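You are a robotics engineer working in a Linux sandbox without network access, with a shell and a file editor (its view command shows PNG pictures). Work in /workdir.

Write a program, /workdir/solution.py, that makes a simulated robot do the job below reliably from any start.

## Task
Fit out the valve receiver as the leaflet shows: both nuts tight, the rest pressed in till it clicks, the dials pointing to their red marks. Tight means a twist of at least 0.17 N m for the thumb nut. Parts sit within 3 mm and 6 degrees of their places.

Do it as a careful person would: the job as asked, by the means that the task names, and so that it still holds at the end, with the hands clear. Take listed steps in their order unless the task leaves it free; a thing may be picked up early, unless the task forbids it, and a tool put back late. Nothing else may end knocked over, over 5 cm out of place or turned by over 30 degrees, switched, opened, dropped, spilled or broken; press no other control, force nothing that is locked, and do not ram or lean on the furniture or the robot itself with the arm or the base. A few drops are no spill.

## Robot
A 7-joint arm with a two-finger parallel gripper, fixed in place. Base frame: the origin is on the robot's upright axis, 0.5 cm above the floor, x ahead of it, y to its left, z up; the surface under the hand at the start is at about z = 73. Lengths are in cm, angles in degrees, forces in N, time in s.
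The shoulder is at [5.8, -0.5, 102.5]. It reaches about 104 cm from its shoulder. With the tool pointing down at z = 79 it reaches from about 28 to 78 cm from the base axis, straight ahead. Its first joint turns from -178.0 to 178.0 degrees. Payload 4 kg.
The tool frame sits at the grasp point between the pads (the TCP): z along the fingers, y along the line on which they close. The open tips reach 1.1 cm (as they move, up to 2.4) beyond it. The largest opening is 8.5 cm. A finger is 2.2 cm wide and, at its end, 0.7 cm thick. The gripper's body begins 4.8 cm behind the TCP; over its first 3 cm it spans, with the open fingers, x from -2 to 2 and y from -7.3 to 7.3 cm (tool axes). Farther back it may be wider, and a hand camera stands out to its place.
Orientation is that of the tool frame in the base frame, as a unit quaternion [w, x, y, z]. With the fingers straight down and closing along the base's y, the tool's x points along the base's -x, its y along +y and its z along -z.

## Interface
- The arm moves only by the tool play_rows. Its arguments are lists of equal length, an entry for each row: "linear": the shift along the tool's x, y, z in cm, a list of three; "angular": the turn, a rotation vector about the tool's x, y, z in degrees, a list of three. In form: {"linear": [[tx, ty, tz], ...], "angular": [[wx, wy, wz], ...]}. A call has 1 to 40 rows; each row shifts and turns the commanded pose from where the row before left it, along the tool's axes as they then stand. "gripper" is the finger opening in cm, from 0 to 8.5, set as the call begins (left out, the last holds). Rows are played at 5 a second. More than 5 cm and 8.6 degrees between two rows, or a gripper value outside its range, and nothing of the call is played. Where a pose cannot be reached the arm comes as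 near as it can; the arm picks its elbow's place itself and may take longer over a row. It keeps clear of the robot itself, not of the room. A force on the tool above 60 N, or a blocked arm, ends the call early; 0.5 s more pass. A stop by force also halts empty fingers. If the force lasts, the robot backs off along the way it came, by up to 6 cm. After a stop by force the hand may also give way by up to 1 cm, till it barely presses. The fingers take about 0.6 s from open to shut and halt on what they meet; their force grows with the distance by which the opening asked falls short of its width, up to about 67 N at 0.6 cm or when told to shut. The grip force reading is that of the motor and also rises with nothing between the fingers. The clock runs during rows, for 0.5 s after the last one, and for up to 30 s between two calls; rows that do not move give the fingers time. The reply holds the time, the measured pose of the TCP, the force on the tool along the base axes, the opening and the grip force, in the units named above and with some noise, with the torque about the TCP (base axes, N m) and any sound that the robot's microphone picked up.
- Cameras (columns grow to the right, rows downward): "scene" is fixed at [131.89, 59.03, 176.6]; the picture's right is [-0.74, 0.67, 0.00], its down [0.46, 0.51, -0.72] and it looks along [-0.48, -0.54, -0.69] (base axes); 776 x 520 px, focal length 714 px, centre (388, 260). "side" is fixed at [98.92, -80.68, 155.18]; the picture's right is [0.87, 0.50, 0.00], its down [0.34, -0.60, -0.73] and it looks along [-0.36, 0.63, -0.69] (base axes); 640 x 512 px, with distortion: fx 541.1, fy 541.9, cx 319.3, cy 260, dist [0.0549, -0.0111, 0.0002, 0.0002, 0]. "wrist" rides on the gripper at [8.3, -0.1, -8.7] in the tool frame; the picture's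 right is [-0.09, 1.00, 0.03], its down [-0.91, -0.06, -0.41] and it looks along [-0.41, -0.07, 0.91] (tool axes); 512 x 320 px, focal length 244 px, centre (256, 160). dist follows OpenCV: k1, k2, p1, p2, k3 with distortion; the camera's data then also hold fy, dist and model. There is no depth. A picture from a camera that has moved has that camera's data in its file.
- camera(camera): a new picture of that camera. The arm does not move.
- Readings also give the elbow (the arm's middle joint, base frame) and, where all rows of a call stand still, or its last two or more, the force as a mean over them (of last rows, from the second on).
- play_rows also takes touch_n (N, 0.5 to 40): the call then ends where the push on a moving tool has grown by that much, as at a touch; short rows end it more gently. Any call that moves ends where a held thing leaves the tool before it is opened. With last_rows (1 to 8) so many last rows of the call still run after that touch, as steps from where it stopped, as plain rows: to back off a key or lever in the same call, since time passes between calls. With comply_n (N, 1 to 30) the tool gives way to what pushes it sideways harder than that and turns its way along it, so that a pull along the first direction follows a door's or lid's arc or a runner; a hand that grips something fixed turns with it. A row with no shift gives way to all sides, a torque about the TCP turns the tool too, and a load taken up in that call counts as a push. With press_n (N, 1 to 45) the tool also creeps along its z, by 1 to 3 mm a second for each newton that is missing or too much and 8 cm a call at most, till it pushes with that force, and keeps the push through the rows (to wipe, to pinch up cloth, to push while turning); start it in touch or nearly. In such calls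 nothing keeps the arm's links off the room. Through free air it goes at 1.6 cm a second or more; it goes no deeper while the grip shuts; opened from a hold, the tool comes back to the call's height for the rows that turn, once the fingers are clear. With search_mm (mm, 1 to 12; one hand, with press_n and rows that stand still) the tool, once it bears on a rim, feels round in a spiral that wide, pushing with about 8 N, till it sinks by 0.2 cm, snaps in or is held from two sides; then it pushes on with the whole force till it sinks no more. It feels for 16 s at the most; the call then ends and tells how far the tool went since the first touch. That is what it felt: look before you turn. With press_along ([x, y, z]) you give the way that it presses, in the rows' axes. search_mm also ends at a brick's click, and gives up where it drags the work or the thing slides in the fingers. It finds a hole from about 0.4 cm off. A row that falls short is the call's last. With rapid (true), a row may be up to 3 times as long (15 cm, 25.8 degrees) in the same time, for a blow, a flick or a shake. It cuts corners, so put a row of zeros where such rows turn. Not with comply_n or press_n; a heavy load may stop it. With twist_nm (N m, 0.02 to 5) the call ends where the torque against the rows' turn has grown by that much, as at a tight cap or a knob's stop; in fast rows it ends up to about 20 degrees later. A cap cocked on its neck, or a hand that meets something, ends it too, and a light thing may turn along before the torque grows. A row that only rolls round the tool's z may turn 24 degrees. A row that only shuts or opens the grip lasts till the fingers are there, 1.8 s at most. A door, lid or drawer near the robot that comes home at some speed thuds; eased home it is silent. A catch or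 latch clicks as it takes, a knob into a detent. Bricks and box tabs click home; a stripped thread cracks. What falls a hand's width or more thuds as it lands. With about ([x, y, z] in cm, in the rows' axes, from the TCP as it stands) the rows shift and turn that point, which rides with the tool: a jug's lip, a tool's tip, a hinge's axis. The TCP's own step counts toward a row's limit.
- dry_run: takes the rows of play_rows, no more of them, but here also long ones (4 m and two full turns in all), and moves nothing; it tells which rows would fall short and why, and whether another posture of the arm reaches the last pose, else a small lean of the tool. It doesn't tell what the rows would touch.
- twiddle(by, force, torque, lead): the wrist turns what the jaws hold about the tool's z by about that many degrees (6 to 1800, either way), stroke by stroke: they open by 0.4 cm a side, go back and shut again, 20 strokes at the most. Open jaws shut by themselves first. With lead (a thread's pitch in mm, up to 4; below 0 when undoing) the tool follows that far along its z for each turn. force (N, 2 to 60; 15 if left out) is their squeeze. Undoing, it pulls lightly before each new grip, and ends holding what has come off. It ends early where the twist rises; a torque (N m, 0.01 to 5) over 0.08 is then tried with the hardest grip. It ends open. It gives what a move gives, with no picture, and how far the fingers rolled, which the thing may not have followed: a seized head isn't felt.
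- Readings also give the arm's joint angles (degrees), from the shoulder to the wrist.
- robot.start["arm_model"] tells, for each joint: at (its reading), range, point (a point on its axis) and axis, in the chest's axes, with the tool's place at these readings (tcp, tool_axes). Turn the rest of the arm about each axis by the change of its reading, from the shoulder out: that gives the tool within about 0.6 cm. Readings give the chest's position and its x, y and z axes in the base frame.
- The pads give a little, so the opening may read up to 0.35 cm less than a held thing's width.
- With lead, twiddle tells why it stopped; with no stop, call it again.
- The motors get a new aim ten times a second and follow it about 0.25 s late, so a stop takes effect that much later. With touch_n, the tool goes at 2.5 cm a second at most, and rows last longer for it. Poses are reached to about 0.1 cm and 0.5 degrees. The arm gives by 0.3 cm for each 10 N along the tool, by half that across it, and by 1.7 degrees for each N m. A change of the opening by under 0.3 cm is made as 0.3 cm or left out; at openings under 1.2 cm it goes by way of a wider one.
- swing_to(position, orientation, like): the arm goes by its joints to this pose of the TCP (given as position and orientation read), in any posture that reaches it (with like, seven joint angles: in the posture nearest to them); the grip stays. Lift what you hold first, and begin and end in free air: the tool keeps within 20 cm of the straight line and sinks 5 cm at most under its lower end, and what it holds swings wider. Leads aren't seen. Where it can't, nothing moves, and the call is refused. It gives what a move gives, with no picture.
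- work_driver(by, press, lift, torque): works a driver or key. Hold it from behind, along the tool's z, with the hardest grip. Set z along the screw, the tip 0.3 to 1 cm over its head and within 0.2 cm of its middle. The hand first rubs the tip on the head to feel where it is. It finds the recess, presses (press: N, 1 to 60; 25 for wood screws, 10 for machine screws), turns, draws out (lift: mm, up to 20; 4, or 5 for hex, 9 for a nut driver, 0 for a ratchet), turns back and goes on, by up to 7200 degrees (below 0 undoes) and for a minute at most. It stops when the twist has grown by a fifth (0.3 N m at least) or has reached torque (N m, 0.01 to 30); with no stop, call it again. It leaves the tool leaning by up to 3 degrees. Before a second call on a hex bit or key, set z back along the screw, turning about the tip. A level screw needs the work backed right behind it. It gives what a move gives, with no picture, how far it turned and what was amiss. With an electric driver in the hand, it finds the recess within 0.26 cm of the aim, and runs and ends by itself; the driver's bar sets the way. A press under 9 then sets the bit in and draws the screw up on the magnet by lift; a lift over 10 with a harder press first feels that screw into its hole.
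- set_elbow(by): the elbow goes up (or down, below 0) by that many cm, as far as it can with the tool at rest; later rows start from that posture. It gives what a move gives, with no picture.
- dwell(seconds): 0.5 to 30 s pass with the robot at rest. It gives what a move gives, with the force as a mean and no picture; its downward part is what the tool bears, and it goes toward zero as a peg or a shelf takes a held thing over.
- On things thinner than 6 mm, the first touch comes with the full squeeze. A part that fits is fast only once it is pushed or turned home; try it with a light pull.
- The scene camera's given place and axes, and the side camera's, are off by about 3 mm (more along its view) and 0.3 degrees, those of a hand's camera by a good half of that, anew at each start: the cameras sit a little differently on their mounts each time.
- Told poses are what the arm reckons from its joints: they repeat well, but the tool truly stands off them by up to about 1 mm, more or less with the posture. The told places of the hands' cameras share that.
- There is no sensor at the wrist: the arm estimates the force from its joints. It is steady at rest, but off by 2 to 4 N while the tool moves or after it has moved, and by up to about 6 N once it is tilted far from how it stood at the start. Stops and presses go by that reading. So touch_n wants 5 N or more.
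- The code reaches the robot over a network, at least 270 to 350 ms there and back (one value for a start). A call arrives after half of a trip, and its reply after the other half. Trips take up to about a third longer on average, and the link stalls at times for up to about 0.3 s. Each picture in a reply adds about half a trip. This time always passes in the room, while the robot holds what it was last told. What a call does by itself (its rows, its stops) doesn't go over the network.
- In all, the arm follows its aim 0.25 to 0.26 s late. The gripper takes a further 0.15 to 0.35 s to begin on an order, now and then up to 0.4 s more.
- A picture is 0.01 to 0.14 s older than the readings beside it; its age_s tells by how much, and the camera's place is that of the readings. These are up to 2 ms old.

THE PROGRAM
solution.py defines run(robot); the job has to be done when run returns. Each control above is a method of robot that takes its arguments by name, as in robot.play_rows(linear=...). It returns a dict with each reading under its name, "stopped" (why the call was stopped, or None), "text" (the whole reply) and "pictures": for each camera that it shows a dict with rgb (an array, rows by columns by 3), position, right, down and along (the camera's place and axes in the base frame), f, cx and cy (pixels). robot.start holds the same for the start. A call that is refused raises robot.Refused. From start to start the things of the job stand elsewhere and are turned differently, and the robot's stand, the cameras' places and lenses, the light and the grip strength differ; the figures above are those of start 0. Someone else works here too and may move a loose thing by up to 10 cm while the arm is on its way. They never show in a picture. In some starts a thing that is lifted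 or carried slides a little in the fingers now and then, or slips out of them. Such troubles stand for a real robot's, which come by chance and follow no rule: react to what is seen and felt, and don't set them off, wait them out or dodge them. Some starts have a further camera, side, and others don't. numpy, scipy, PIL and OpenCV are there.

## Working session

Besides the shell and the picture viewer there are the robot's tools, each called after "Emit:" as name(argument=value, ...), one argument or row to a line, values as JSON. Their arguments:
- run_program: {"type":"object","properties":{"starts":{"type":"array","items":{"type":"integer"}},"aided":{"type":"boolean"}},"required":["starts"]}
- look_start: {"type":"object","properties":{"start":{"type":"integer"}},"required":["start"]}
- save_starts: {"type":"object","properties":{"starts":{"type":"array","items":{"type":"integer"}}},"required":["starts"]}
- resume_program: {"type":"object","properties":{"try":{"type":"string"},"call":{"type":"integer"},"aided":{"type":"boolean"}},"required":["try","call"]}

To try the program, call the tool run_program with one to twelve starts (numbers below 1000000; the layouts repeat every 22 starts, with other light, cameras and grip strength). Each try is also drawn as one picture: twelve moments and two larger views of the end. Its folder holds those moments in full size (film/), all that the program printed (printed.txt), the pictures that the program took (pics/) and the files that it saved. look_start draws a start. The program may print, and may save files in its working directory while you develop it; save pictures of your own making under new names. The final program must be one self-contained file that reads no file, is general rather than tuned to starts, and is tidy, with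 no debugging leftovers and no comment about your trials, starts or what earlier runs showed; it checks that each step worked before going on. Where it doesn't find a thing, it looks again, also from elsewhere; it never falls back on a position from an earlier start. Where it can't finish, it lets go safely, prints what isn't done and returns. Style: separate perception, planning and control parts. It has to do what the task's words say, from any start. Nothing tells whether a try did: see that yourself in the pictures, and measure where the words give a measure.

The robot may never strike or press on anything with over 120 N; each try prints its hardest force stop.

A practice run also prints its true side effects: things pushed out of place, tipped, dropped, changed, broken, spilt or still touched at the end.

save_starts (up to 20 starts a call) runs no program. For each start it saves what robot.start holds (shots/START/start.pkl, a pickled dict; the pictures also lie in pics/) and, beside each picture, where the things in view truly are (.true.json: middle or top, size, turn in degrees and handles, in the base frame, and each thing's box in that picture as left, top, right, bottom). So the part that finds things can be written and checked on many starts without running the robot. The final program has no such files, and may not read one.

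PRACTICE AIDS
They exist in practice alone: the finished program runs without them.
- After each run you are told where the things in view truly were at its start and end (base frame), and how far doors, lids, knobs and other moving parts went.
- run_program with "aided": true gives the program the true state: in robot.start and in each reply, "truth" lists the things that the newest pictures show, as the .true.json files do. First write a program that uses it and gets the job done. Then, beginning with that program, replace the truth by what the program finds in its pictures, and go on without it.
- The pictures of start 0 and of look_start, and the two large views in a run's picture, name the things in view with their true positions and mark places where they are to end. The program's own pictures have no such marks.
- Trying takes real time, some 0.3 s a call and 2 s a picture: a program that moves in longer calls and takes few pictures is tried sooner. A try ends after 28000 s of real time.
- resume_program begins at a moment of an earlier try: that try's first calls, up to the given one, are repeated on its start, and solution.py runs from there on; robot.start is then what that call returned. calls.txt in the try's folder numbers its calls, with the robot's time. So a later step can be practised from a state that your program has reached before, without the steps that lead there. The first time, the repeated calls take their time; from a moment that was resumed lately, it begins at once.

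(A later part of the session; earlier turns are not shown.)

```bash
cd /workdir && cat src/55_transfers.py
```

```text
# ======================================================================================
# Planning: how to hold a part so that it can be both taken and put in its place
# ======================================================================================

# By how much the fingers may open beyond a part's width, with the room wanted round them and the cost.
CLEARANCES = [(0.45, 0.0, 1.5), (0.9, 0.15, 0.5), (1.8, 0.35, 0.0)]
# How far the finger tips reach past the middle of a pinch, and how far to its side the pads stand.
PAD_PLACES = np.array([(1.3, 0), (0.9, 0), *product((0.6, 0.35, 0.1), (0, -0.4, 0.4, -0.75, 0.75)), (-0.15, 0)])
RELAY_COST = 1.0
HOVER = 3.0


def fits_in_hand(points, shifts, width):
    """For each shift of some points in the tool frame, whether they can come in from ahead without meeting the hand."""
    low, high = hand_blocks(width).swapaxes(0, 1)
    sideways = np.abs(points[:, 1:2])
    point, block = np.nonzero((sideways > low[:, 1] + 0.1) & (sideways < high[:, 1] + 0.5) & (points[:, 2:] < high[:, 2] + 0.5))
    x, _, z = np.moveaxis(points[point] + shifts[:, None], -1, 0)
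    return ~((x > low[block, 0]) & (x < high[block, 0]) & (z < high[block, 2])).any(1)


class Grips:
    """Ways to hold a part: tool poses in its frame, and the pinches' middles in the tool frame."""

    def __init__(self, tools, contacts, widths, waisted, costs, period):
        self.tools, self.contacts, self.widths, self.costs = tools, contacts, widths, costs
        self.waisted = waisted    # whether the part is wider elsewhere than between the pads
        self.twins = [Pose(turn(Z * angle)) for angle in range(0, 360, period or 15)]

    @classmethod
    def along(cls, part, lines, down, leans, period):
        """Grips that close along lines (pinch, axis, cost), with the tool leaning about each."""
        columns, skin = [], part.shape.skin(0.4)[0]
        depths, sides = PAD_PLACES.T
        for pinch, axis, cost in lines:
            point = pinch.point * part.shape.scale
            offsets = part.shape.cloud - point
            along = offsets @ axis
            near = along[dot(offsets, offsets) - along ** 2 < 1.1]
            width, middle = round(np.ptp(near) + 0.05, 1), (near.min() + near.max()) / 2
            if width > 8.0:
                continue
            wider = offsets[np.abs(along - middle) > width / 2 + 0.04][::3]
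            contacts = np.c_[sides, 0 * sides, tip_reach(width) - depths]
            costs = cost + 0.7 * (1.3 - depths) ** 2 + 0.5 * np.abs(sides)
            for ahead in turn(np.outer(leans, axis)) @ unit(down - axis * (axis @ down)):
                R = np.c_[np.cross(axis, ahead), axis, ahead]
                x, _, z = (wider @ R).T[..., None]
                good = ~((np.abs(x + sides) < 1.1) & (z < depths) & (z > depths - 3.75)).any(0)
                good &= bool(pinch.axes) | (depths + 0.55 * abs(ahead[2]) > 0.3)
                good[good] = fits_in_hand((skin - point - axis * middle) @ R, contacts[good], width)
                columns.append([np.asarray(column)[good] for column in (
                    [R] * len(good), point + axis * middle - contacts @ R.T, contacts, [width] * len(good),
                    [len(wider) > 0] * len(good), costs)])
        R, t, *others = map(np.concatenate, zip(*columns))
        return cls(Poses(R, t), *others, period)

    @classmethod
    def firm(cls, part, roll, camera):
        """The grips in which a part stays as it is. Those in which it hides its foot from the camera cost more."""
        fan = [level(roll + angle) for angle in range(0, part.kind.period or 15, 15)]
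        lines = [(pinch, axis, pinch.cost)
                 for pinch in part.kind.pinches if np.isfinite(pinch.cost) for axis in pinch.axes or fan]
        leans = [0] + [side * a for a in (12, 24, 35, 45, 55, 65, 78, 90, 105, 120, 140, 180) for side in (1, -1)]
        grips = cls.along(part, lines, -Z, leans, part.kind.period)
        eyes = grips.tools(camera[None])[:, 0]
        if part.kind in VALVES:
            grips.costs += 0.6 * np.clip((55 - angle_between(eyes, Z)) / 20, 0, 1)
        if part.kind is HORN:
            grips.costs += 1.5 * part.shape.hides(np.tile(-1.2 * X, (len(eyes), 1)), eyes) * (eyes[:, 2] > 4)
        return grips

    @classmethod
    def makeshift(cls, part):
        """Grips from any side, for getting a part out of an awkward place; it may turn in them."""
        lines = []
        for pinch, angle, tilt in product(part.kind.pinches, range(0, 360, 15), (0, -14, 14, -28, 28)):
            axis = unit(level(angle) + Z * np.tan(np.radians(tilt))) @ part.pose.R
            skew = np.arccos(min(np.abs(np.array(pinch.axes) @ axis).max() if pinch.axes else norm(axis[:2]), 1))
            if skew < 0.3 or part.kind is not HORN:
                lines.append((pinch, axis, 1 + 1.5 * skew + min(pinch.cost, 1.5)))
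        return cls.along(part, lines, -part.pose.R[2], (0, -14, 14, -28, 28, -45, 45, -60, 60), 360)

    @classmethod
    def atop(cls, part):
        """The ways of setting the tips of the shut fingers on a part's top."""
        spins, leans = np.array(list(product(range(0, 360, 15), range(-48, 49, 12)))).T
        R, nothing = turn(np.outer(spins, Z)) @ turn(np.outer(180 + leans, Y)), np.zeros(len(leans))
        contacts = np.outer(-np.sign(leans), X) + Z * tip_reach(0)
        return cls(Poses(R, Z * part.shape.bounds[1] - dot(R, contacts[:, None])), contacts, nothing, nothing > 0, nothing, 360)

    @classmethod
    def present(cls, part, hold):
        """The one grip in which a part is being held."""
        return cls(Poses.of([hold.pose.inverse]), hold.contact[None], np.array([round(hold.width, 1)]),
                   np.ptp(hold.pose(part.shape.vertices), axis=0)[1:2] > hold.width + 0.4, np.zeros(1), part.kind.period)


def backed(tool, distance):
    return tool.shifted(-distance * tool.axis)


def way_out(tool):
    """The way up that slides the pads along themselves."""
    return unit(Z - tool.R[:, 1] * tool.R[2, 1])


def roll_of(part, hold):
    """The heading, in a part's own frame, of the line across it that is to be level while it lies."""
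    if hold:
        return heading(hold.pose.R[1])
    return heading(np.cross(part.pose.R[2], Z)) if abs(part.pose.axis[2]) < 0.9 else 0


@dataclass
class Stance:
    """Where the hand takes or leaves a part, and how far it may open there."""
    cost: float
    part: Pose = None
    hold: Hold = None
    wrist_way: int = 0
    opening: float = 0.0
    back: float = 0.0     # how far the hand has to draw back along its fingers before it can rise
    direct: bool = True

    def __bool__(self):
        return bool(np.isfinite(self.cost))

    @property
    def tool(self):
        return self.part @ self.hold.pose.inverse


class Site:
    """A place of a part, and what each of the wanted grips costs there."""

    def __init__(self, room, part, pose, grips, lean_cost, wanted=True):
        self.room, self.pose, self.grips = room, pose, grips
        self.tools = Poses.of([pose @ twin @ grips.tools for twin in grips.twins])
        self.widths = np.tile(grips.widths, len(grips.twins))
        self.around = room.close_up(pose(part.shape.middle))
        self.itself = Relief(lambda grid: 0 * grid[..., 2], pose(part.shape.cloud), pose(part.shape.middle), 9, 0.1)
        leans, tilts = angle_between(self.tools.axis, -Z), self.tools.R[:, 2, 1]
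        possible = np.resize(wanted, len(leans)) & (leans < 92) & (np.abs(tilts) < 0.6)
        self.all_costs = np.where(possible, lean_cost * (leans / 45) ** 2 + 6 * tilts ** 2, np.inf)
        for tool in part.tried:
            self.all_costs += 2 * np.exp(-3 * ((self.tools.R - tool.R) ** 2).sum((1, 2)) - norm(self.tools.t - tool.t) / 2)
        self.ways, (self.openings, self.backs) = np.zeros(len(leans), int), np.zeros((2, len(leans)))
        for more_costs in (self.posture_costs, self.pad_costs, self.body_costs, self.approach_costs):
            chosen = np.flatnonzero(np.isfinite(self.all_costs))
            for width in set(self.widths[chosen]):
                group = chosen[self.widths[chosen] == width]
                for batch in np.array_split(group, len(group) // 500 + 1):
                    self.all_costs[batch] += more_costs(batch, width)
        self.costs = self.all_costs.reshape(len(grips.twins), -1).min(0)

    def posture_costs(self, batch, _):
        arm, tools = self.room.arm, self.tools[batch]
        low, high, aloft = map(arm.postures, (tools, tools.shifted(Z * HOVER), arm.raised(tools, 12)))
        costs = np.where(np.abs(high - low).max(-1) < 40, np.maximum(strain(low), strain(high)), np.inf)
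        costs += 2.5 * (np.isinf(strain(aloft)) | (np.abs(aloft - high).max(-1) > 70))
        self.ways[batch] = costs.argmin(0)
        return np.where(self.room.arm_gaps(low[0]) > 0.5, costs.min(0), np.inf)

    def pad_costs(self, batch, width):
        tools, costs = self.tools[batch], np.full(len(batch), np.inf)
        gaps = self.around.gaps(tools(hand_points(width)[0]), 0.0)
        fitting = np.flatnonzero(gaps > 0.08)
        for extra, margin, cost in CLEARANCES:
            opening = min(round(width + extra, 2), 8.5)
            fitting = fitting[self.around.gaps(tools[fitting](hand_points(opening)[0]), margin) > 0.08]
            costs[fitting], self.openings[batch[fitting]] = cost, opening
        return costs + 2 * np.maximum(0.3 - gaps, 0)

    def body_costs(self, batch, width):
        points = self.tools[batch](hand_points(min(round(width + 0.9, 1), 8.5))[1])
        cramped = self.room.relief.gaps(points, 1.0) < 0.7
        self.openings[batch[cramped]] = np.minimum(self.openings[batch[cramped]], width + 0.9)
        return np.where(self.room.relief.gaps(points, 0.4) > 0.2, 0.8 * cramped, np.inf)

    def approach_costs(self, batch, width):
        """Where the part overhangs the hand, that has to come in along its fingers."""
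        costs, (pads, body) = np.full(len(batch), np.inf), hand_points(min(round(width + 0.9, 1), 8.5))
        for back in (0, 1.5, 3, 5):
            left = np.flatnonzero(np.isinf(costs))
            tools, waisted = backed(self.tools[batch[left]], back), self.grips.waisted[batch[left] % len(self.grips.costs)]
            clear = (self.itself.gaps(tools(body), 0.1) > 0.2) & ~(waisted & (self.itself.gaps(tools(pads), 0.2) < 0))
            if back:
                clear &= (self.around.gaps(tools(pads), 0.0) > 0.08) & (self.room.relief.gaps(tools(body), 0.4) > 0.2)
                self.openings[batch[left]] = np.minimum(self.openings[batch[left]], width + 0.9)
            costs[left[clear]], self.backs[batch[left]] = 0.5 * np.sqrt(back), back
        return costs

    def stance(self, index, cost):
        grips = self.grips
        twin, grip = divmod(index, len(grips.costs))
        hold = Hold(grips.tools[grip].inverse, grips.contacts[grip], grips.widths[grip], grips.costs[grip])
        return Stance(cost, self.pose @ grips.twins[twin], hold, self.ways[index], self.openings[index], self.backs[index])

    def best(self, other_costs=0.0):
        """The stance for the grip that costs least, together with what it costs elsewhere."""
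        costs = self.grips.costs + self.costs + other_costs
        grip = costs.argmin()
        return self.stance(self.all_costs[grip::len(costs)].argmin() * len(costs) + grip, costs[grip])


class Planner:
    """Plans the way of one part to its seat: straight there, or by a place where it is laid down and taken anew."""

    def __init__(self, arm, camera, bench, part, hold=None):
        self.bench, self.part, self.seat = bench, part, bench.seat(part)
        self.room = Room(arm, bench, part)
        self.hold, self.roll = hold, roll_of(part, hold)
        self.firm = Grips.firm(part, self.roll, camera)
        self.lying = turn(part.kind.rests[0]) @ turn(Z * -self.roll * part.kind.is_round)
        self.lean_cost = 4 if part.kind is NUT else 1
        self.goal = self.site(self.seat, self.firm, self.lean_cost)

    def site(self, pose, grips, lean_cost=0.5, wanted=True):
        return Site(self.room, self.part, pose, grips, lean_cost, wanted)

    def free_spots(self, count):
        """Level places in easy reach with much room round them; for a part that can roll, on the board if possible."""
        bench, shoulder = self.bench, self.room.arm.shoulder
        grid = bench.board(level_grid((0, -6, 0), (42, 18), 1.0)).reshape(-1, 3)
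        grid[:, 2] = bench.ground(grid)
        size = self.part.shape.radius + 1
        rings = grid[:, None] + circle(size, 12)
        even = (np.ptp(bench.ground(rings), axis=1) < 0.1) & bench.on_table(grid[:, None] + circle(size + 6, 12)).all(1)
        scores = sum(self.room.relief.gaps(grid[:, None], size + margin) > -height
                     for margin, height in ((0, 0.1), (1.5, 0.1), (3, 1), (5, 2), (8, 4), (12, 8)))
        scores = np.where(even & (self.room.relief.gaps(grid[:, None], size - 0.5) > -0.1), scores, -np.inf)
        scores += 3 * self.part.kind.is_round * (grid[:, 2] > bench.table) - np.abs(norm((grid - shoulder)[:, :2]) - 52) / 5
        return strongest([find for find in zip(scores, grid) if np.isfinite(find[0])], 8, count)

    def rated(self, poses, onward):
        """Poses, each with the cost of taking the part there and going on, which each firm grip does at its own cost."""
        wanted = self.firm.costs + onward < min(self.firm.costs + onward) + 6
        costs = [self.site(pose, self.firm, wanted=wanted).best(onward).cost for pose in poses]
        return sorted(zip(costs, poses), key=first)

    @cached_property
    def relays(self):
        """Rated poses in which the part may be laid down on its way."""
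        poses = self.laid_out(np.eye(3) if self.part.kind in (TRANSFORMER, NUT, DIAL) else self.lying)
        by_holders = [self.site(pose, self.firm).costs + cost + RELAY_COST for cost, pose in self.holders]
        return self.rated(poses, np.min([self.goal.costs, *by_holders], 0))

    @cached_property
    def holders(self):
        """Rated poses in those of the board's holders in which there is room for the part."""
        body = self.part.shape.cloud[self.part.shape.cloud[:, 2] > 0.3]
        return self.rated([pose for pose in self.bench.holders(self.part.kind)
                           if self.room.close_up(pose.t).gaps(pose(body), 0.1) > -0.35], self.goal.costs + 1.5)

    def detours(self):
        """Worse poses to leave the part in: tipped, so that it drops into a relay's pose, or halfway turned over."""
        tips = turn([0 * Z] + [level(side) * tip for tip in (25, 45) for side in range(0, 360, 45)])
        detours = [(cost + 6 * (1 - R[2, 2]), self.grounded(R @ pose.R, pose(self.part.shape.middle)).shifted(Z * 0.7))
                   for cost, pose in self.relays[:8] for R in tips]
        return detours + [(8, pose.shifted(Z * 0.3)) for pose in self.laid_out(self.lying) if self.part.pose.axis[2] < -0.8]

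    def grounded(self, R, spot):
        """The pose with these axes in which the part touches the ground at a spot."""
        pose = Pose(R, spot) @ Pose(t=-self.part.shape.middle)
        return pose.shifted(Z * (self.bench.ground(spot) - pose(self.part.shape.vertices)[:, 2].min()))

    def laid_out(self, rest):
        """Poses at free places in which the part is turned as in this rest, with any heading."""
        return [self.grounded(R @ rest, spot) for spot in self.free_spots(4) for R in turn(np.outer(range(0, 360, 30), Z))]

    def by_relay(self, relays, grips, costs_so_far, to_beat):
        """The best site for laying the part down and the cost of going on from there, if it beats a cost."""
        best = None
        for onward, pose in sorted(relays, key=first):
            if onward + (grips.costs + costs_so_far).min() / 2 + 0.3 >= to_beat:
                break
            site = self.site(pose, grips, wanted=np.isfinite(costs_so_far))
            cost = onward + site.best(costs_so_far).cost / 2
            if cost < to_beat:
                best, to_beat = site, cost
        return best, to_beat

    def taking(self, aside=False):
        """The stance for taking the part, to its seat or only aside."""
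        def better(source, relays):
            relay, cost = self.by_relay(relays, source.grips, source.costs, best.cost - RELAY_COST)
            log('   relay %.1f' % cost, relay and relay.pose.t, relay and relay.pose.R[2], source is firm)  #dbg
            return replace(source.best(relay.costs), cost=cost + RELAY_COST, direct=False) if relay else best

        firm = self.site(self.part.pose, self.firm)
        best = Stance(np.inf) if aside else firm.best(self.goal.costs)
        if best.cost > 4:
            best = better(firm, self.relays + self.holders)
        if best.cost < 5.5:
            return best
        makeshift = self.site(self.part.pose, Grips.makeshift(self.part))
        best = better(makeshift, self.relays)
        if not best and (anyhow := firm.best() or makeshift.best()):
            detours = self.detours()
            best = better(firm, detours) or better(makeshift, detours) or replace(anyhow, direct=False)
        return best

    def seating(self, taken):
        """The stance for putting the part into its seat as it is held, unless it had better be taken anew."""
        def best(hold):
            return self.site(self.seat, Grips.present(self.part, hold), self.lean_cost).best(self.hold.cost)

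        stance, change = best(self.hold), self.hold.pose @ taken.hold.pose.inverse
        if not taken.direct:
            return stance if stance.cost < 4 else Stance(np.inf)
        as_planned = norm(change(self.hold.contact) - self.hold.contact) < 0.4 and norm(turn_vector(change.R)) < 6
        return best(taken.hold) if as_planned and not stance else stance

    def laying_down(self, anyhow):
        """The stance for laying the held part down: well for taking it again, or just as it hangs."""
        def best(relays, drops, holders=()):
            for drop in drops:
                raised = [*holders, *((cost, pose.shifted(Z * drop)) for cost, pose in relays)]
                if site := self.by_relay(raised, Grips.present(self.part, self.hold), np.zeros(1), np.inf)[0]:
                    return site.best()
            return Stance(np.inf)

        if anyhow:
            return best([(0, pose) for pose in self.laid_out(self.part.pose.R)], (0, 0.3, 0.8, 2))
        return best(self.relays, (0, 0.3), self.holders if np.isfinite(self.hold.cost) else ()) or best(self.detours(), (0, 0.3))

    def raking(self):
        """How the shut fingers can push the part to a better place: their pose, the wrist way and the shift; or None."""
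        part, options = self.part, []
        body = part.pose(part.shape.skin(0.3)[0])
        scene = Relief(self.room.ground, np.vstack([self.room.points, part.pose(part.shape.cloud)]), part.middle, 16, 0.1)
        for way, length in product(map(level, range(0, 360, 20)), (1.5, 3, 6, 9)):
            end, path = part.middle + way * length, body + way * np.arange(0.5, length + 0.1, 0.5)[:, None, None]
            if self.room.close_up(part.middle).gaps(path, 0.0).min() > -0.4 and self.bench.on_table(end + way * 6):
                ease = min(self.site(part.pose.shifted(way * length), self.firm).best().cost, 8)
                options.append((ease + max(norm((end - self.room.arm.shoulder)[:2]) - 65, 0) / 2 - length / 10, way * length))
        return next(filter(None, (self.push(body, scene, shift) for _, shift in sorted(options, key=first))), None)

    def push(self, body, scene, shift):
        """The pose and wrist way from which the shut fingers can give the part a shift, and their own shift; or None."""
        room, middle, way, (pads, rest) = self.room, self.part.middle, unit(shift), hand_points(0)
        R = np.array([turn(level(side) * lean) @ turn(Z * roll) @ turn(Y * 180) for lean in (0, 20, 35, 50, 62, 72)
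                      for side in range(0, 360 if lean else 1, 20) for roll in range(0, 360, 30)])
        tips, height = Poses(R, np.zeros((len(R), 3)))(pads), np.ptp(body[:, 2])
        low = tips[..., 2] - tips[..., 2].min(1, keepdims=True) < height
        noses = (tips * low[..., None]).sum(1) / low.sum(1, keepdims=True)
        behind = np.where(low, (tips - noses[:, None]) @ way, 0).max(1) + ((middle - body) @ way).max() + 0.5
        places = middle - noses - np.outer(behind, way)
        places[:, 2] = body[:, 2].min() - tips[..., 2].min(1)
        lifts = np.maximum(0.25 - scene.gaps(tips + places[:, None], 0.1), 0.25)
        start, halfway, end = (Poses(R, places + np.outer(lifts, Z) + (shift + way / 2) * share) for share in (0, 0.5, 1))
        before, after = room.arm.postures(start), room.arm.postures(end)
        clear = (lifts < 0.6 * height) & (room.arm_gaps(before[0]) > 0.5) & (np.abs(after - before).max(-1) < 60)
        for tools in (start, halfway, end):
            clear &= (room.close_up(middle).gaps(tools(pads), 0.0) > 0.1) & (room.relief.gaps(tools(rest), 0.4) > 0.3)
        costs = np.where(clear, np.maximum(strain(before), strain(after)) + 2 * lifts + R[:, 2, 2], np.inf)
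        wrist_way, index = np.unravel_index(costs.argmin(), costs.shape)
        return (start[index], wrist_way, shift + way / 2) if np.isfinite(costs.min()) else None

    def pushing(self):
        """The stance for pressing on the part in its seat with shut fingers."""
        return replace(self.site(self.seat, Grips.atop(self.part), 2).best(), opening=0)

    def stroke(self):
        """The stance at which the longest easy stroke for turning a seated nut begins, and its angle."""
        site, twins = self.goal, len(self.firm.twins)
        costs = site.all_costs.reshape(twins, -1)
        joints = self.room.arm.postures(site.tools)[site.ways, np.arange(len(site.ways))].reshape(twins, -1, 7)
        smooth = np.abs(joints - np.roll(joints, 1, 0)).max(-1) < 35
        best, worst = (np.inf, 0, 0), costs
        for steps in range(1, 12):
            worst = np.where(np.roll(smooth, steps - 1, 0), np.maximum(worst, np.roll(costs, steps, 0)), np.inf)
            total = worst / 3 + self.firm.costs + 5 * np.abs(self.firm.contacts[:, 0]) + 14 / steps
            best = min(best, (total.min(), total.argmin(), steps))
        cost, index, steps = best
        return site.stance(index, cost), 15 * steps
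```

```bash
cd /workdir && cat src/60_control.py src/58_groping.py
```

```text
# ======================================================================================
# Control: moving the hand
# ======================================================================================


class Trouble(Exception):
    """A step that did not work."""


class Impasse(Trouble):
    """A step that is unlikely to work when it is simply tried again."""


def rows_between(start, goal, step, angle):
    """The shifts and turns, in the tool's axes, of rows that lead evenly from one pose to another."""
    spin = turn_vector(start.R.T @ goal.R)
    count = int(max(norm(goal.t - start.t) / step, norm(spin) / angle)) + 1
    return [((goal.t - start.t) / count @ start.R @ R, spin / count)
            for R in turn(np.outer(np.arange(count) / count, spin))]


STILL = (0 * Z, 0 * Z)
TIGHT = 0.2      # N m; what is asked of a nut, and a margin for the reading
THREAD = 2600    # more than the turn that runs a nut down its stud


class Hand:
    """The robot's controls, and what it last reported."""

    def __init__(self, robot):
        self.robot, self.arm = robot, Arm(robot.start)
        self.part = self.hold = None
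        self.clicked = False
        self.note(robot.start)
        told = self.tool.inverse @ View(self.picture("wrist")).camera
        self.mount = Mount(told, told)

    def note(self, reply):
        """Takes in a reply; returns why the call was stopped, or an empty text."""
        self.tool = Pose(Rotation.from_quat(np.roll(reply["orientation"], -1)).as_matrix(), reply["position"])
        self.joints = np.array(reply["joint angles"])
        self.opening = reply["grip_width"]
        self.force = np.array(reply.get("mean force", reply["contact_force"]))
        self.torque = np.array(reply["torque"])
        self.listen(reply)
        if self.hold:
            part = self.part
            part.pose = self.tool @ self.hold.pose
            if self.opening < 0.5:
                part.last_seen, part.pose = (part.last_seen + part.middle) / 2, None
                self.part = self.hold = None
                raise Trouble("it slipped out of the fingers")
            part.last_seen = part.middle
        return reply.get("stopped") or ""

    def listen(self, reply):
        self.clicked |= any(sound in str(reply.get("heard")) for sound in ("snap", "click"))

    def picture(self, camera):
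        reply = self.robot.camera(camera=camera)
        self.listen(reply)
        return reply["pictures"][camera]

    def look(self):
        return View(self.picture("wrist"), self.mount, self.opening)

    def play(self, rows, **options):
        """Plays rows; returns why they were stopped, or an empty text."""
        options = {name: np.asarray(value).tolist() for name, value in options.items()}
        for begin in range(0, len(rows), 40):
            linear, angular = np.swapaxes(rows[begin:begin + 40], 0, 1).tolist()
            try:
                reply = self.robot.play_rows(linear=linear, angular=angular, **options)
            except self.robot.Refused as refusal:
                raise Trouble(f"a move was refused: {refusal}") from None
            if stopped := self.note(reply):
                return stopped
        return ""

    def move(self, goal, step=3.0, angle=8.0, **options):
        """Moves straight to a pose. A stop for a thing that has left the fingers is no reason to stay."""
        for _ in range(3):
            stopped = self.play(rows_between(self.tool, goal, step, angle), **options)
            if "left the tool" not in stopped:
                break
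        return stopped

    def feel_to(self, goal, step, force):
        """Moves to a pose unless something is in the way; returns whether it got there."""
        return not self.move(goal, step, touch_n=force) or norm(goal.t - self.tool.t) < step

    def grip(self, opening):
        self.play([STILL] * 2, gripper=np.clip(opening, 0, 8.5))

    def release(self, stance=None):
        """Opens the fingers as far as the stance allows and draws them off the part."""
        self.part = self.hold = None
        self.grip(stance.opening if stance else self.opening + 1)
        if stance and stance.back:
            self.move(backed(self.tool, stance.back), 1.0)
        self.move(self.tool.shifted(way_out(self.tool) * HOVER), 1.0)

    def reach_in(self, tool, back):
        """Brings the open fingers from above round a part; returns whether they got there."""
        return all(self.feel_to(backed(tool, distance), 0.4, 7) for distance in sorted({back, 0}, reverse=True))

    def orbit(self, centre, angle, step, **options):
        """Turns about the z axis of a pose in the tool frame."""
        count = int(abs(angle) / step - 0.01) + 1
        return self.play([(0 * Z, centre.axis * angle / count)] * count, about=centre.t, **options)

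    def moment(self, point):
        """The torque on the tool, in the base's axes, about a point in the tool frame."""
        return self.torque - np.cross(self.tool.R @ point, self.force) / 100

    def wind(self, start, stance, span, step, limit):
        """Gives a nut one clockwise stroke and goes back to the start; returns the angle and the twist that the nut bore."""
        centre = stance.hold.pose
        self.grip(0)
        if abs(self.opening - stance.hold.width) > 0.5:
            raise Trouble("it is not between the fingers")
        if self.orbit(centre, -span, step, twist_nm=limit):
            self.orbit(centre, -4, 2)
        loaded = self.moment(centre.t)
        self.grip(stance.opening)
        borne = (loaded - self.moment(centre.t)) @ (self.tool @ centre).axis
        turned = wrap(heading(((self.tool @ centre).inverse @ start @ centre).R[:, 0]) - 90) + 90
        log('NUT turned %.0f borne %.2f' % (turned, borne), (start @ centre).inverse((self.tool @ centre).t))  #dbg
        self.orbit(centre, turned, 20, rapid=True)
        if norm(self.tool.t - start.t) > 0.04:
            self.move(start)
        return turned, borne

    def screw_down(self, start, stance, span):
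        """Turns a nut stroke by stroke; returns whether it came to a halt and bore the full twist again and again."""
        limit, total, proofs = 0.25, 0, []
        for _ in range(80):
            turned, borne = self.wind(start, stance, span, 4 if proofs else 8, limit)
            total += turned
            if borne > TIGHT and (turned < min(span, 30) or total > THREAD):
                proofs.append(min(borne, 0.5))
            elif turned >= min(span - 2, 30):
                proofs.clear()
            if borne <= TIGHT and turned < span - 2:
                limit = min(limit + 0.05, 0.5)
            if sum(proofs) > 0.8 or total > THREAD + 700:
                break
        return sum(proofs) > 0.8

    def swing(self, joints, halvings=3):
        """Goes to a posture by the joints; in shorter legs where the robot finds no way, and at last by rows."""
        goal = self.arm.chain(joints[None])[2][0]
        try:
            stopped = self.note(self.robot.swing_to(
                position=goal.t.tolist(), like=joints.tolist(),
                orientation=np.roll(Rotation.from_matrix(goal.R).as_quat(), 1).tolist()))
        except self.robot.Refused:
            if halvings:
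                self.swing((self.joints + joints) / 2, halvings - 1)
                return self.swing(joints, halvings - 1)
            log('!swing by rows')  #dbg
            stopped = self.move(goal)
        if "left the tool" in stopped and halvings:
            self.swing(joints, halvings - 1)
        elif stopped:
            raise Trouble(f"the arm was stopped on its way: {stopped}")

    def travel(self, room, goal, wrist_way):
        """Goes up as far as needed, swings over the goal and comes down to it, feeling its way."""
        load = self.hold.pose(self.part.shape.skin(0.8)[0]) if self.hold else np.empty((0, 3))
        for _ in range(4):
            route = room.route(self.tool, self.joints, goal, wrist_way, self.opening, load)
            if route and norm(route[0].t - self.tool.t) < 0.5:
                break
            self.move(route[0] if route else self.arm.raised(self.tool, 5))
        else:
            raise Trouble("no clear way for the arm")
        for joints in room.swing_legs(self.joints, route[1]):
            self.swing(joints)
        if norm(goal.t - self.tool.t) > 0.5 and not self.feel_to(goal, 1.0, 12):
            self.move(self.arm.raised(self.tool, HOVER))
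            raise Trouble("the hand was stopped on its way down")


class Press:
    """A push along the z axis of a pose.

    The arm gives under the load, so it is led the other way by as much. It turns with a part that binds in its seat.
    Offsets are pairs of a shift and a turn.
    """

    def __init__(self, hand, place):
        self.hand, self.place, self.start = hand, place, hand.tool
        self.foot, self.axis = hand.tool.inverse(place.t), place.axis @ hand.tool.R
        self.idle_force, self.idle_moment = hand.force, hand.moment(self.foot)
        self.sideways = np.eye(3) - np.outer(place.axis, place.axis)
        self.give = np.array([0.008 * unit((place.t - hand.arm.shoulder) @ self.sideways), 0 * Z])    # per N
        self.force, (self.lead, self.eased) = 0, np.zeros((2, 2, 3))

    def offset(self):
        tool = self.hand.tool
        return np.array([(tool(self.foot) - self.place.t) @ self.sideways, turn_vector(tool.R @ self.start.R.T)])

    def bear(self, force, rows=(STILL,) * 3):
        """Pushes with a force; past what the robot can keep up by itself, by aiming deeper. A stop takes the push off."""
        lead = self.eased - self.give * force
        step, options = (lead - self.lead) / 3 @ self.hand.tool.R, dict(press_n=force, press_along=-self.axis)
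        if force > 45:
            step[0], options = step[0] - self.axis * 0.085 * (force - self.force) / 3, {}
        stopped = self.hand.play([step] * 3 + list(rows), about=self.foot, **options)
        self.force, self.lead = (0, self.offset()) if stopped else (force, lead)

    def measure_give(self):
        shift = 0.035 * (self.hand.force - self.idle_force)
        given = (self.offset() - [shift, 0 * Z] - self.lead) @ self.sideways
        self.give = np.clip(given / self.force, [[-0.025], [-0.12]], [[0.025], [0.12]])

    def ease(self):
        """Lets the next push turn the way that the part is being twisted or tilted; returns whether it is twisted."""
        moment = self.hand.moment(self.foot) - self.idle_moment
        twist, tilt = moment @ self.place.axis, moment @ self.sideways
        binds = abs(twist) > 0.28
        self.eased[1] += binds * np.clip(5 * twist, -2.5, 2.5) * self.place.axis
        self.eased[1] += np.clip(5 * (norm(tilt) - 0.3), 0, 1.5) * unit(tilt)
        log('moment', moment, 'eased', self.eased[1])  #dbg
        return binds

    def wiggle(self, angle):
        """Presses lightly and turns to and fro, so that pins on the rims of their holes slide in."""
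        rows = [(0 * Z, self.axis * angle / 3 * way) for way in np.repeat([1, -1, -1, 1, 0] if angle else [0], 3)]
        for _ in range(3):
            self.bear(14, rows)
            if self.hand.clicked or not self.ease():
                break
        self.place = Pose(self.place.R, self.hand.tool(self.foot))

    def drive(self, forces):
        """Presses with one force after the other until there is a click, and eases off again."""
        hand = self.hand
        for force in (force for force in forces if force >= self.force):
            if hand.clicked or self.place.inverse(hand.tool(self.foot))[2] < -2:
                break
            for stage in [*range(self.force + 15, force - 14, 15), force]:
                self.bear(stage)
            if self.force and not hand.clicked:
                self.measure_give()
                self.ease()
            log('pressed', force, self.place.inverse(hand.tool(self.foot)), self.offset()[1], hand.force - self.idle_force, 'lead', self.lead.ravel())  #dbg
        if self.force:
            self.bear(3)
        log('CLICK' if hand.clicked else 'NO CLICK', self.place.inverse(hand.tool(self.foot)), self.offset()[1])  #dbg


ENTERED = 0.2    # how far a part has to sink to count as in its holes


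class Groping:
    """Chooses where to try next for holes that a part has missed.

    A spot is a shift along the camera's line of sight, one across it, and a turn.
    """
    SPOTS = np.moveaxis(np.mgrid[-20:21, -12:13, -12:13], 0, -1) * [0.025, 0.025, 1]

    def __init__(self, kind, sight, landing):
        """The camera errs most along its line of sight, so the height of the first landing hints at the shift."""
        along = np.clip(landing * sight[2] * norm(sight[:2]) / (sight[2] ** 2 + 0.06), -0.3, 0.3)
        spread = 0.1, 0.05, 3.5 if kind in VALVES else 0.5 * kind.play + 0.01
        self.chances = (1 + ((self.SPOTS - X * along) / spread) ** 2 / 3).prod(-1) ** -2
        self.slack = np.array([0.09, 0.09, 1.5 * kind.play + 0.01])
        self.drifts, self.heights = [], {}

    def missed(self, aimed, reached, height):
        """Notes a try: where it was aimed, and where and how low the part got when it was pressed."""
        self.drifts.append(reached - aimed)
        self.heights[tuple(aimed)] = height
        for spot in (aimed, reached):
            self.chances *= 1 - 0.6 * np.exp(-norm((self.SPOTS - spot) / self.slack) ** 4)

    def next_spot(self, surface):
        """A spot where the part turns out to have sunk below the surface, or else the likeliest one."""
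        lowest = min(self.heights, key=self.heights.get)
        if self.heights[lowest] < surface - ENTERED:
            return np.array(lowest)
        likeliest = gaussian_filter(self.chances, self.slack / [0.05, 0.05, 2]).argmax()
        return self.SPOTS.reshape(-1, 3)[likeliest] - np.mean(self.drifts, 0) / 2
```

```bash
cd /workdir && cat src/65_scout.py src/70_job.py
```

```text
# ======================================================================================
# Control: looking round
# ======================================================================================

SLANT = 0.7


class Scout:
    """Takes the wrist camera to where it has to look, and keeps the bench up to date."""

    def __init__(self, hand, bench):
        self.hand, self.bench = hand, bench

    def room(self):
        return Room(self.hand.arm, self.bench, self.hand.part)

    def aim(self, room, point, distance, others=(), sides=(Z,)):
        """Points the camera at a place, as far as the arm gets."""
        hand = self.hand
        if viewpoint := room.viewpoint(hand.mount.true, point, distance, hand.joints, others, sides):
            with suppress(Trouble):
                hand.travel(room, *viewpoint)
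                if not hand.hold and hand.opening < 1.5:
                    hand.grip(8.5)
                return  #dbg
        log('!aim failed', bool(viewpoint))  #dbg

    def look_at(self, room, point, distance, others=(), sides=(Z,)):
        self.aim(room, point, distance, others, sides)
        return self.hand.look()

    def look_round(self, point, distance):
        """Two views of a point from different sides."""
        room = self.room()
        view = self.look_at(room, point, distance)
        return [view, self.look_at(room, point, distance, [view])]

    def sweep(self, slant):
        """Views all over the table: from straight above, or slanting in toward the cabinet."""
        bench, room, views = self.bench, self.room(), []
        cells = [(column - 2.5, row * (-1) ** column) for column in range(6) for row in (-1, 0, 1)]
        points = [bench.board((15 + 5 * slant) * (X * x + Y * y)) for x, y in cells if slant or abs(x) > 1 or y < 1]
        for point in min(points, points[::-1], key=lambda order: norm(order[0] - self.hand.tool.t)):
            outward = unit((point - bench.cabinet.t) * [1, 1, 0])
            views.append(self.look_at(room, point, 27, sides=[unit(Z + slant * outward)]))
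        return views

    def survey(self):
        """Finds the board, the leaflet, the cabinet and as many of the parts as it can."""
        hand, bench, room = self.hand, self.bench, self.room()
        rough = spot_board([View(hand.picture("scene"))]) or spot_board(
            [self.look_at(room, level(angle) * 55 + Z * NOMINAL_TABLE, 48) for angle in range(-75, 76, 30)])
        for across in (0, -10, 10) if rough else ():
            pictures = []
            for along in range(-40, 41, 16):
                self.aim(room, rough(X * along + Y * across), 40)
                pictures.append(hand.picture("wrist"))
            hand.mount = calibrate_mount(hand.mount.told, pictures, hand.opening)
            if bench.find_fixtures([View(picture, hand.mount, hand.opening) for picture in pictures]):
                break
        else:
            raise Impasse("the board and the cabinet were not found")
        for slant in (0, SLANT):
            if bench.lost:
                views = self.sweep(slant)
                bench.find_parts(bench.lost, views, bench.board.t, (58, 34))
                report(self, 'survey', views)  #dbg
        bench.headroom = 0

    def follow(self, views, near):
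        """Measures the board and the cabinet near a point; False if that was not there and had to be looked for."""
        bench = self.bench
        if not bench.over_cabinet(near):
            bench.refit_board(views, near)
        if bench.refit_cabinet(views, near):
            return True
        log('!cabinet lost')  #dbg
        report(self, 'lost', views)  #dbg
        if not any(bench.find_cabinet(self.look_round(bench.cabinet.t, distance)) for distance in (34, 45)):
            raise Trouble("the cabinet is not where it was")
        return False

    def check_cabinet(self, near):
        """Measures the cabinet from two sides."""
        views = self.look_round(self.bench.cabinet.t, 28)
        self.follow(views, near)
        return views  #dbg

    def search(self, part):
        """Looks for a lost part round the place where it was last seen, then all over the table."""
        def found(views, centre, half):
            for on_cabinet in (False, True):
                bench.find_parts(bench.lost, views, centre, half, on_cabinet, part.kind)
            report(self, 'search', views, part)  #dbg
            return part.pose

        bench = self.bench
        if part.last_seen is not None:
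            below = np.append(part.last_seen[:2], bench.floor(part.last_seen))
            if found(self.look_round(below, 28), below, 28):
                return
        if not any(found(self.sweep(slant), bench.board.t, (64, 40)) for slant in (0, SLANT)):
            raise Impasse("it is nowhere to be seen")

    def close_views(self, part):
        """Views of a part from close by; of a valve that lies or stands on its pins also low ones of those."""
        pose, middle, room = part.pose, part.middle, self.room()
        views = self.look_round(middle, 13 + part.shape.radius)
        if part.kind in VALVES and pose.axis[2] < 0.7:
            views.append(self.look_at(room, pose.t, 16, sides=[unit(Z - pose.axis)]))
        elif part.kind in VALVES and not self.bench.holder_at(part.kind, pose):
            for _ in range(2):
                views.append(self.look_at(room, pose.t, 16, views[2:], unit(Z + circle(3, 12))))
        self.follow(views, middle)
        return views

    def inspect(self, part):
        """Measures a loose part from close by."""
        for _ in range(3):
            if not part.pose:
                self.search(part)
            views = self.close_views(part)
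            self.bench.refit(part, views)
            report(self, 'inspect', views, part)  #dbg
            if part.pose and norm(part.middle - part.last_seen) < 3:
                return
        raise Trouble("it is not where it seemed to be")


# ======================================================================================
# Control: the job
# ======================================================================================

SNAP_FORCES = (12, 20, 30, 40, 45, 45, 55)
SILENT_FORCES = {NUT: (), TRANSFORMER: (10,)}    # for the parts that do not click
MOST_EFFORT = 21     # attempts at one part; an impasse counts as three


class Fitter:
    """Fits the parts in the leaflet's order."""

    def __init__(self, robot):
        self.hand, self.bench = Hand(robot), Bench()
        self.scout = Scout(self.hand, self.bench)

    def planner(self, part, without=()):
        return Planner(self.hand.arm, self.hand.mount.true.t, self.bench.without(without), part, self.hand.hold)

    def hover(self, stance):
        """Brings the hand, opened if it is empty, over a stance."""
        hand = self.hand
        if hand.hold:
            above = stance.tool.shifted(Z * HOVER)
        else:
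            above = backed(stance.tool, stance.back).shifted(way_out(stance.tool) * HOVER)
            hand.grip(stance.opening)
        hand.travel(self.scout.room(), above, stance.wrist_way)

    def grasp(self, part, stance):
        """Shuts the fingers on a part."""
        hand, planned = self.hand, stance.hold
        part.tried.append(stance.tool)
        self.hover(stance)
        part.pose, view = stance.part, hand.look()
        there = self.bench.confirm(part, view)
        log('hover shift', part.pose.t - stance.part.t)  #dbg
        report(self, 'hover', [view], part)  #dbg
        if not there:
            raise Trouble("it has moved")
        arrived = hand.reach_in(part.pose @ planned.pose.inverse, stance.back)
        in_hand = hand.tool.inverse @ part.pose
        if arrived:
            hand.grip(0)
        log('width', hand.opening, 'for', planned.width, 'arrived', arrived)  #dbg
        if not (arrived and 0.5 < hand.opening < planned.width + 0.6):
            hand.release(stance)
            raise Trouble("the fingers did not get hold of it")
        hold = Hold(in_hand, planned.contact, hand.opening + 0.1, np.inf, in_hand)
        if (firm := squeezed(part, hold)) and abs(hold.width - planned.width) < 0.5:
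            hold.cost, hold.expected = planned.cost, firm
        hand.part, hand.hold = part, hold

    def take(self, part, stance):
        hand = self.hand
        log('plan', 'direct' if stance.direct else 'relay', '%.1f' % stance.cost, 'lean', angle_between(stance.tool.axis, -Z).round(), stance.hold.contact, stance.opening, part.kind.name, 'back', stance.back)  #dbg
        self.grasp(part, stance)
        if not hand.feel_to(hand.tool.shifted(Z * HOVER), 0.5, 25):
            hand.release(stance)
            raise Trouble("it does not come away")
        view = hand.look()
        refit_hold(part, hand.hold, view)
        report(self, 'lifted', [view], part)  #dbg

    def lay_down(self, part, stance):
        """Leaves the held part on the ground or in a holder; it stays in the hand if it misses the holder."""
        hand = self.hand
        if not self.bench.holder_at(part.kind, stance.part):
            self.hover(stance)
            hand.feel_to(stance.tool.shifted(Z * 0.05), 0.4, 7)
            hand.release(stance)
        elif (holder := self.line_up(part, stance)) and self.insert(part, holder):
            hand.release(stance)

    def put_away(self, taken):
        """Empties the hand: at a place that suits the next grip, else at any free one, else where the part came from."""
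        hand, part = self.hand, self.hand.part
        for anyhow in (False, False, True, True):
            if hand.hold and (stance := self.planner(part).laying_down(anyhow) or anyhow and taken):
                log('laying %.1f' % stance.cost, 'anyhow' * anyhow, 'back' * (stance is taken), stance.part.t, stance.part.R[2])  #dbg
                with suppress(Trouble):
                    self.lay_down(part, stance)
                if hand.hold:
                    part.tried.append(stance.tool)
        if hand.hold:
            hand.feel_to(hand.tool.shifted(Z * (self.bench.table - hand.tool.t[2])), 0.4, 7)
            hand.release()

    def line_up(self, part, stance):
        """Brings the held part just over a seat or holder; returns the pose of that, or None if the plan no longer holds."""
        hand, bench, hold, place = self.hand, self.bench, self.hand.hold, stance.part.t
        on_base = bench.base(place).inverse @ stance.part
        self.hover(stance)
        for height in (0.8, 0.25):
            view = hand.look()
            _, slid = refit_hold(part, hold, view)
            steady = self.scout.follow([view], place) and not slid
            report(self, 'seat', [view], part)  #dbg
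            if not steady:
                return None
            seat = bench.base(place) @ on_base
            hand.move(seat.shifted(seat.axis * (part.depth + height)) @ hold.pose.inverse, 0.5, 4)
        return seat

    def insert(self, part, seat, forces=()):
        """Lowers the held part into a seat, trying spot after spot, and presses it; returns whether it found the holes."""
        def tool_at(spot, height):
            return (seat @ Pose(turn(Z * spot[2]))).shifted(mouth([*spot[:2], height]) - seat.t) @ hand.hold.pose.inverse

        hand, spot, landings, groping = self.hand, np.zeros(3), [-0.2], None
        sight = (seat.t - hand.tool(hand.mount.true.t)) @ seat.R
        mouth, hand.clicked = seat @ Pose(turn(Z * heading(sight)), Z * part.depth), False
        top = tool_at(spot, 0.2)
        for _ in range(14):
            way_down = rows_between(top, tool_at(spot, -part.depth - 0.3), 0.12, 1)
            hand.play(rows_between(hand.tool, top, 0.3, 3) + [STILL] + way_down, touch_n=11)
            press, landing = Press(hand, Pose(seat.R, part.pose.t)), mouth.inverse(part.pose.t)[2]
            surface = max(landings[-1], landing)
            at = mouth.inverse(part.pose.t)  #dbg
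            if not hand.clicked and landing > surface - ENTERED:
                press.wiggle(part.kind.play)
            *reached, height = mouth.inverse(part.pose.t)
            log('poke', spot, at, mouth.inverse(part.pose.t), 'elev %.0f' % (angle_between(sight, Z) - 90))  #dbg
            if hand.clicked or height <= surface - ENTERED:
                if self.bench.parts.index(part) in FORCE_PUSH: forces = ()  #dbg
                press.drive(forces)
                return True
            if not groping: report(self, 'stuck', [hand.look()], part)  #dbg
            groping = groping or Groping(part.kind, unit(sight), landing)
            groping.missed(spot, np.r_[reached, spot[2]], height)
            landings.append(landing)
            spot = groping.next_spot(landing)
            top = tool_at(spot, surface + 0.35)
            hand.move(hand.tool.shifted(seat.axis * 1.6), 0.55)
        hand.move(hand.tool.shifted(seat.axis * HOVER))
        return False

    def may_let_go(self, part):
        """Whether the held part is in its seat after a press.

        A part that has not clicked is left to be pressed from above; the first time only if it is well in.
        """
        hand, bench, hold = self.hand, self.bench, self.hand.hold
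        if bench.parts.index(part) in FORCE_PUSH: return True  #dbg
        part.presses += 1
        log('eased', bench.misfit(part).t, turn_vector(bench.misfit(part).R))  #dbg
        if hand.clicked:
            return True
        hold.expected = hold.pose @ Pose(t=Z * max(-bench.misfit(part).t[2], 0))
        view = hand.look()
        refit_hold(part, hold, view)
        bench.refit_cabinet([view], part.pose.t)
        log('noclick misfit', bench.misfit(part).t, turn_vector(bench.misfit(part).R))  #dbg
        report(self, 'noclick', [view], part)  #dbg
        well_in = bench.misfit(part).t[2] < 0.55 * part.depth
        return bench.is_in_seat(part) and part.kind is not HORN and (well_in or part.kind in SILENT_FORCES or part.presses > 1)

    def seat(self, part, stance):
        """One try at getting the held part into its seat."""
        hand = self.hand
        if not (seat := self.line_up(part, stance)):
            return
        part.tried.append(stance.tool)
        if not self.insert(part, seat, SILENT_FORCES.get(part.kind, SNAP_FORCES)):
            return self.scout.check_cabinet(seat.t)
        if not self.may_let_go(part):
            hand.move(hand.tool.shifted(seat.axis * HOVER), 0.5)
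            raise Trouble("it did not go home")
        hand.release(stance)
        part.settle(hand.clicked)
        part.tried.clear()
        view = hand.look()
        self.bench.refit_cabinet([view], seat.t)
        report(self, 'done', [view], part)  #dbg

    def fetch(self, part):
        """Takes a loose part and seats it or, if it cannot be held well for that, lays it down elsewhere."""
        taken = self.planner(part).taking()
        if not taken:
            if part.effort > 2:
                self.make_room(part)
            raise Impasse("there is no way to take it")
        try:
            self.take(part, taken)
            for _ in range(2):
                if not (stance := self.hand.hold and self.planner(part).seating(taken)):
                    break
                log('seating %.1f' % stance.cost, 'lean', angle_between(stance.tool.axis, -Z).round())  #dbg
                self.seat(part, stance)
        finally:
            self.put_away(taken)

    def make_room(self, part):
        """Frees a part that cannot be taken: lays aside a neighbour that is in the way, or pushes the part along."""
        neighbours = self.bench.neighbours(part, 8)
        for other in neighbours if self.planner(part, neighbours).taking() else ():
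            self.scout.inspect(other)
            if taken := self.planner(other).taking(aside=True):
                try:
                    return self.take(other, taken)
                finally:
                    self.put_away(taken)
        if raking := part.pose and self.planner(part).raking():
            self.rake(*raking)
            part.pose = part.pose.shifted(raking[2])

    def rake(self, tool, wrist_way, shift):
        hand = self.hand
        log('!rake', shift)  #dbg
        hand.grip(0)
        hand.travel(self.scout.room(), tool.shifted(Z * HOVER), wrist_way)
        if hand.feel_to(tool, 0.4, 7):
            hand.feel_to(tool.shifted(shift), 0.3, 10)
        hand.move(hand.arm.raised(hand.tool, HOVER), 1.0)

    def tighten(self, nut):
        """Runs a nut down its stud, stroke by stroke, until it is tight."""
        hand, bench = self.hand, self.bench
        stance, span = self.planner(nut).stroke()
        log('stroke %.1f' % stance.cost, span, 'lean', angle_between(stance.tool.axis, -Z).round(), stance.hold.contact)  #dbg
        if not stance:
            raise Impasse("there is no way to turn it")
        stance.opening = min(stance.opening, stance.hold.width + 0.9)
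        on_cabinet = (bench.cabinet.inverse @ stance.tool).shifted(Z * 0.25)
        nut.tried.append(stance.tool)
        self.hover(stance)
        if not self.scout.follow([hand.look()], stance.part.t):
            raise Trouble("the cabinet has moved")
        try:
            if not hand.reach_in(bench.cabinet @ on_cabinet, stance.back):
                raise Trouble("the fingers did not get round it")
            nut.done = hand.screw_down(bench.cabinet @ on_cabinet, stance, span)
        finally:
            hand.release(stance)
        report(self, 'done',  #dbg
        self.scout.check_cabinet(stance.part.t)
        , nut)  #dbg

    def set_dial(self, dial):
        """Checks that a dial points to its mark, and turns it there if it does not."""
        hand, bench = self.hand, self.bench
        dial.pose = bench.seat(dial)
        views = self.scout.close_views(dial)
        _, dial.pose = bench.sharpen(dial, dial.pose, views, bench.screens(dial, dial.middle))
        error = heading(bench.misfit(dial).R[:, 0])
        log('!dial error %.1f' % error)  #dbg
        report(self, 'dial', views, dial)  #dbg
        dial.done = abs(error) < 4
        if not dial.done and (stance := self.planner(dial).goal.best()):
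            self.grasp(dial, stance)
            hand.orbit(hand.tool.inverse @ bench.seat(dial), -error, 2, twist_nm=0.5)
            hand.release(stance)

    def push_home(self, part):
        """Presses with the shut fingers on a part that is in its seat but not home."""
        hand = self.hand
        if not (stance := self.planner(part).pushing()):
            raise Impasse("there is no way to press it")
        part.tried.append(stance.tool)
        self.hover(stance)
        hand.clicked = False
        hand.feel_to(stance.tool.shifted(-0.3 * Z), 0.2, 8)
        Press(hand, Pose(self.bench.cabinet.R, hand.tool(stance.hold.contact))).drive(SILENT_FORCES.get(part.kind, SNAP_FORCES))
        log('!pushed', hand.tool.t - stance.tool.t, 'lean', angle_between(stance.tool.axis, -Z).round())  #dbg
        part.settle(hand.clicked or hand.tool.t[2] < stance.tool.t[2] + 0.15)
        hand.move(hand.tool.shifted(Z * HOVER), 1.0)

    def advance(self, part):
        """Looks how a part stands, and does the next thing that it needs."""
        if part.kind is DIAL and part.home:
            return self.set_dial(part)
        self.scout.inspect(part)
        part.seated = self.bench.is_in_seat(part) and part.kind is not HORN
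        if not part.seated:
            return self.fetch(part)
        log('!in seat', self.bench.misfit(part).t)  #dbg
        if part.kind is NUT:
            return self.tighten(part)
        if part.kind is TRANSFORMER and self.bench.misfit(part).t[2] < 0.5:
            part.done = True
        else:
            self.push_home(part)

    def attempt(self, part):
        part.effort += 1
        mark(self, part, part.effort)  #dbg
        try:
            self.advance(part)
        except Trouble as trouble:
            log('TROUBLE', trouble)  #dbg
            part.trouble = str(trouble)
            part.effort += 2 * isinstance(trouble, Impasse)
        except Exception:  #dbg
            import traceback; log('!CRASH', traceback.format_exc()); part.effort += 4  #dbg

    def work(self):
        """Does the steps in order. Within a step, a part that gives trouble waits for the others."""
        self.scout.survey()
        for n, part in enumerate(self.bench.parts): part.done = bool(ONLY) and n not in ONLY  #dbg
        parts = iter(self.bench.parts)
        for step in [[next(parts) for _ in step] for step in STEPS]:
            while pending := [part for part in step if not part.done and part.effort < MOST_EFFORT]:
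                self.attempt(min(pending, key=lambda part: part.effort // 3))

    def withdraw(self):
        """Leaves the hand empty and well above the bench."""
        hand = self.hand
        with suppress(Trouble):
            if hand.hold:
                hand.release()
            hand.move(hand.arm.raised(hand.tool, max(self.bench.table + 32 - hand.tool.t[2], 0)))


def run(robot):
    robot = Spy(robot)  #dbg
    fitter = Fitter(robot)
    try:
        fitter.work()
    except Trouble as trouble:
        print(f"Nothing is fitted: {trouble}.")
    except Capped:  #dbg
        return print('CAPPED', sum(part.done for part in fitter.bench.parts))  #dbg
    fitter.withdraw()
    for part in fitter.bench.parts:
        if not part.done:
            print(f"The {part.kind.name} is not done: {part.trouble}.")
```

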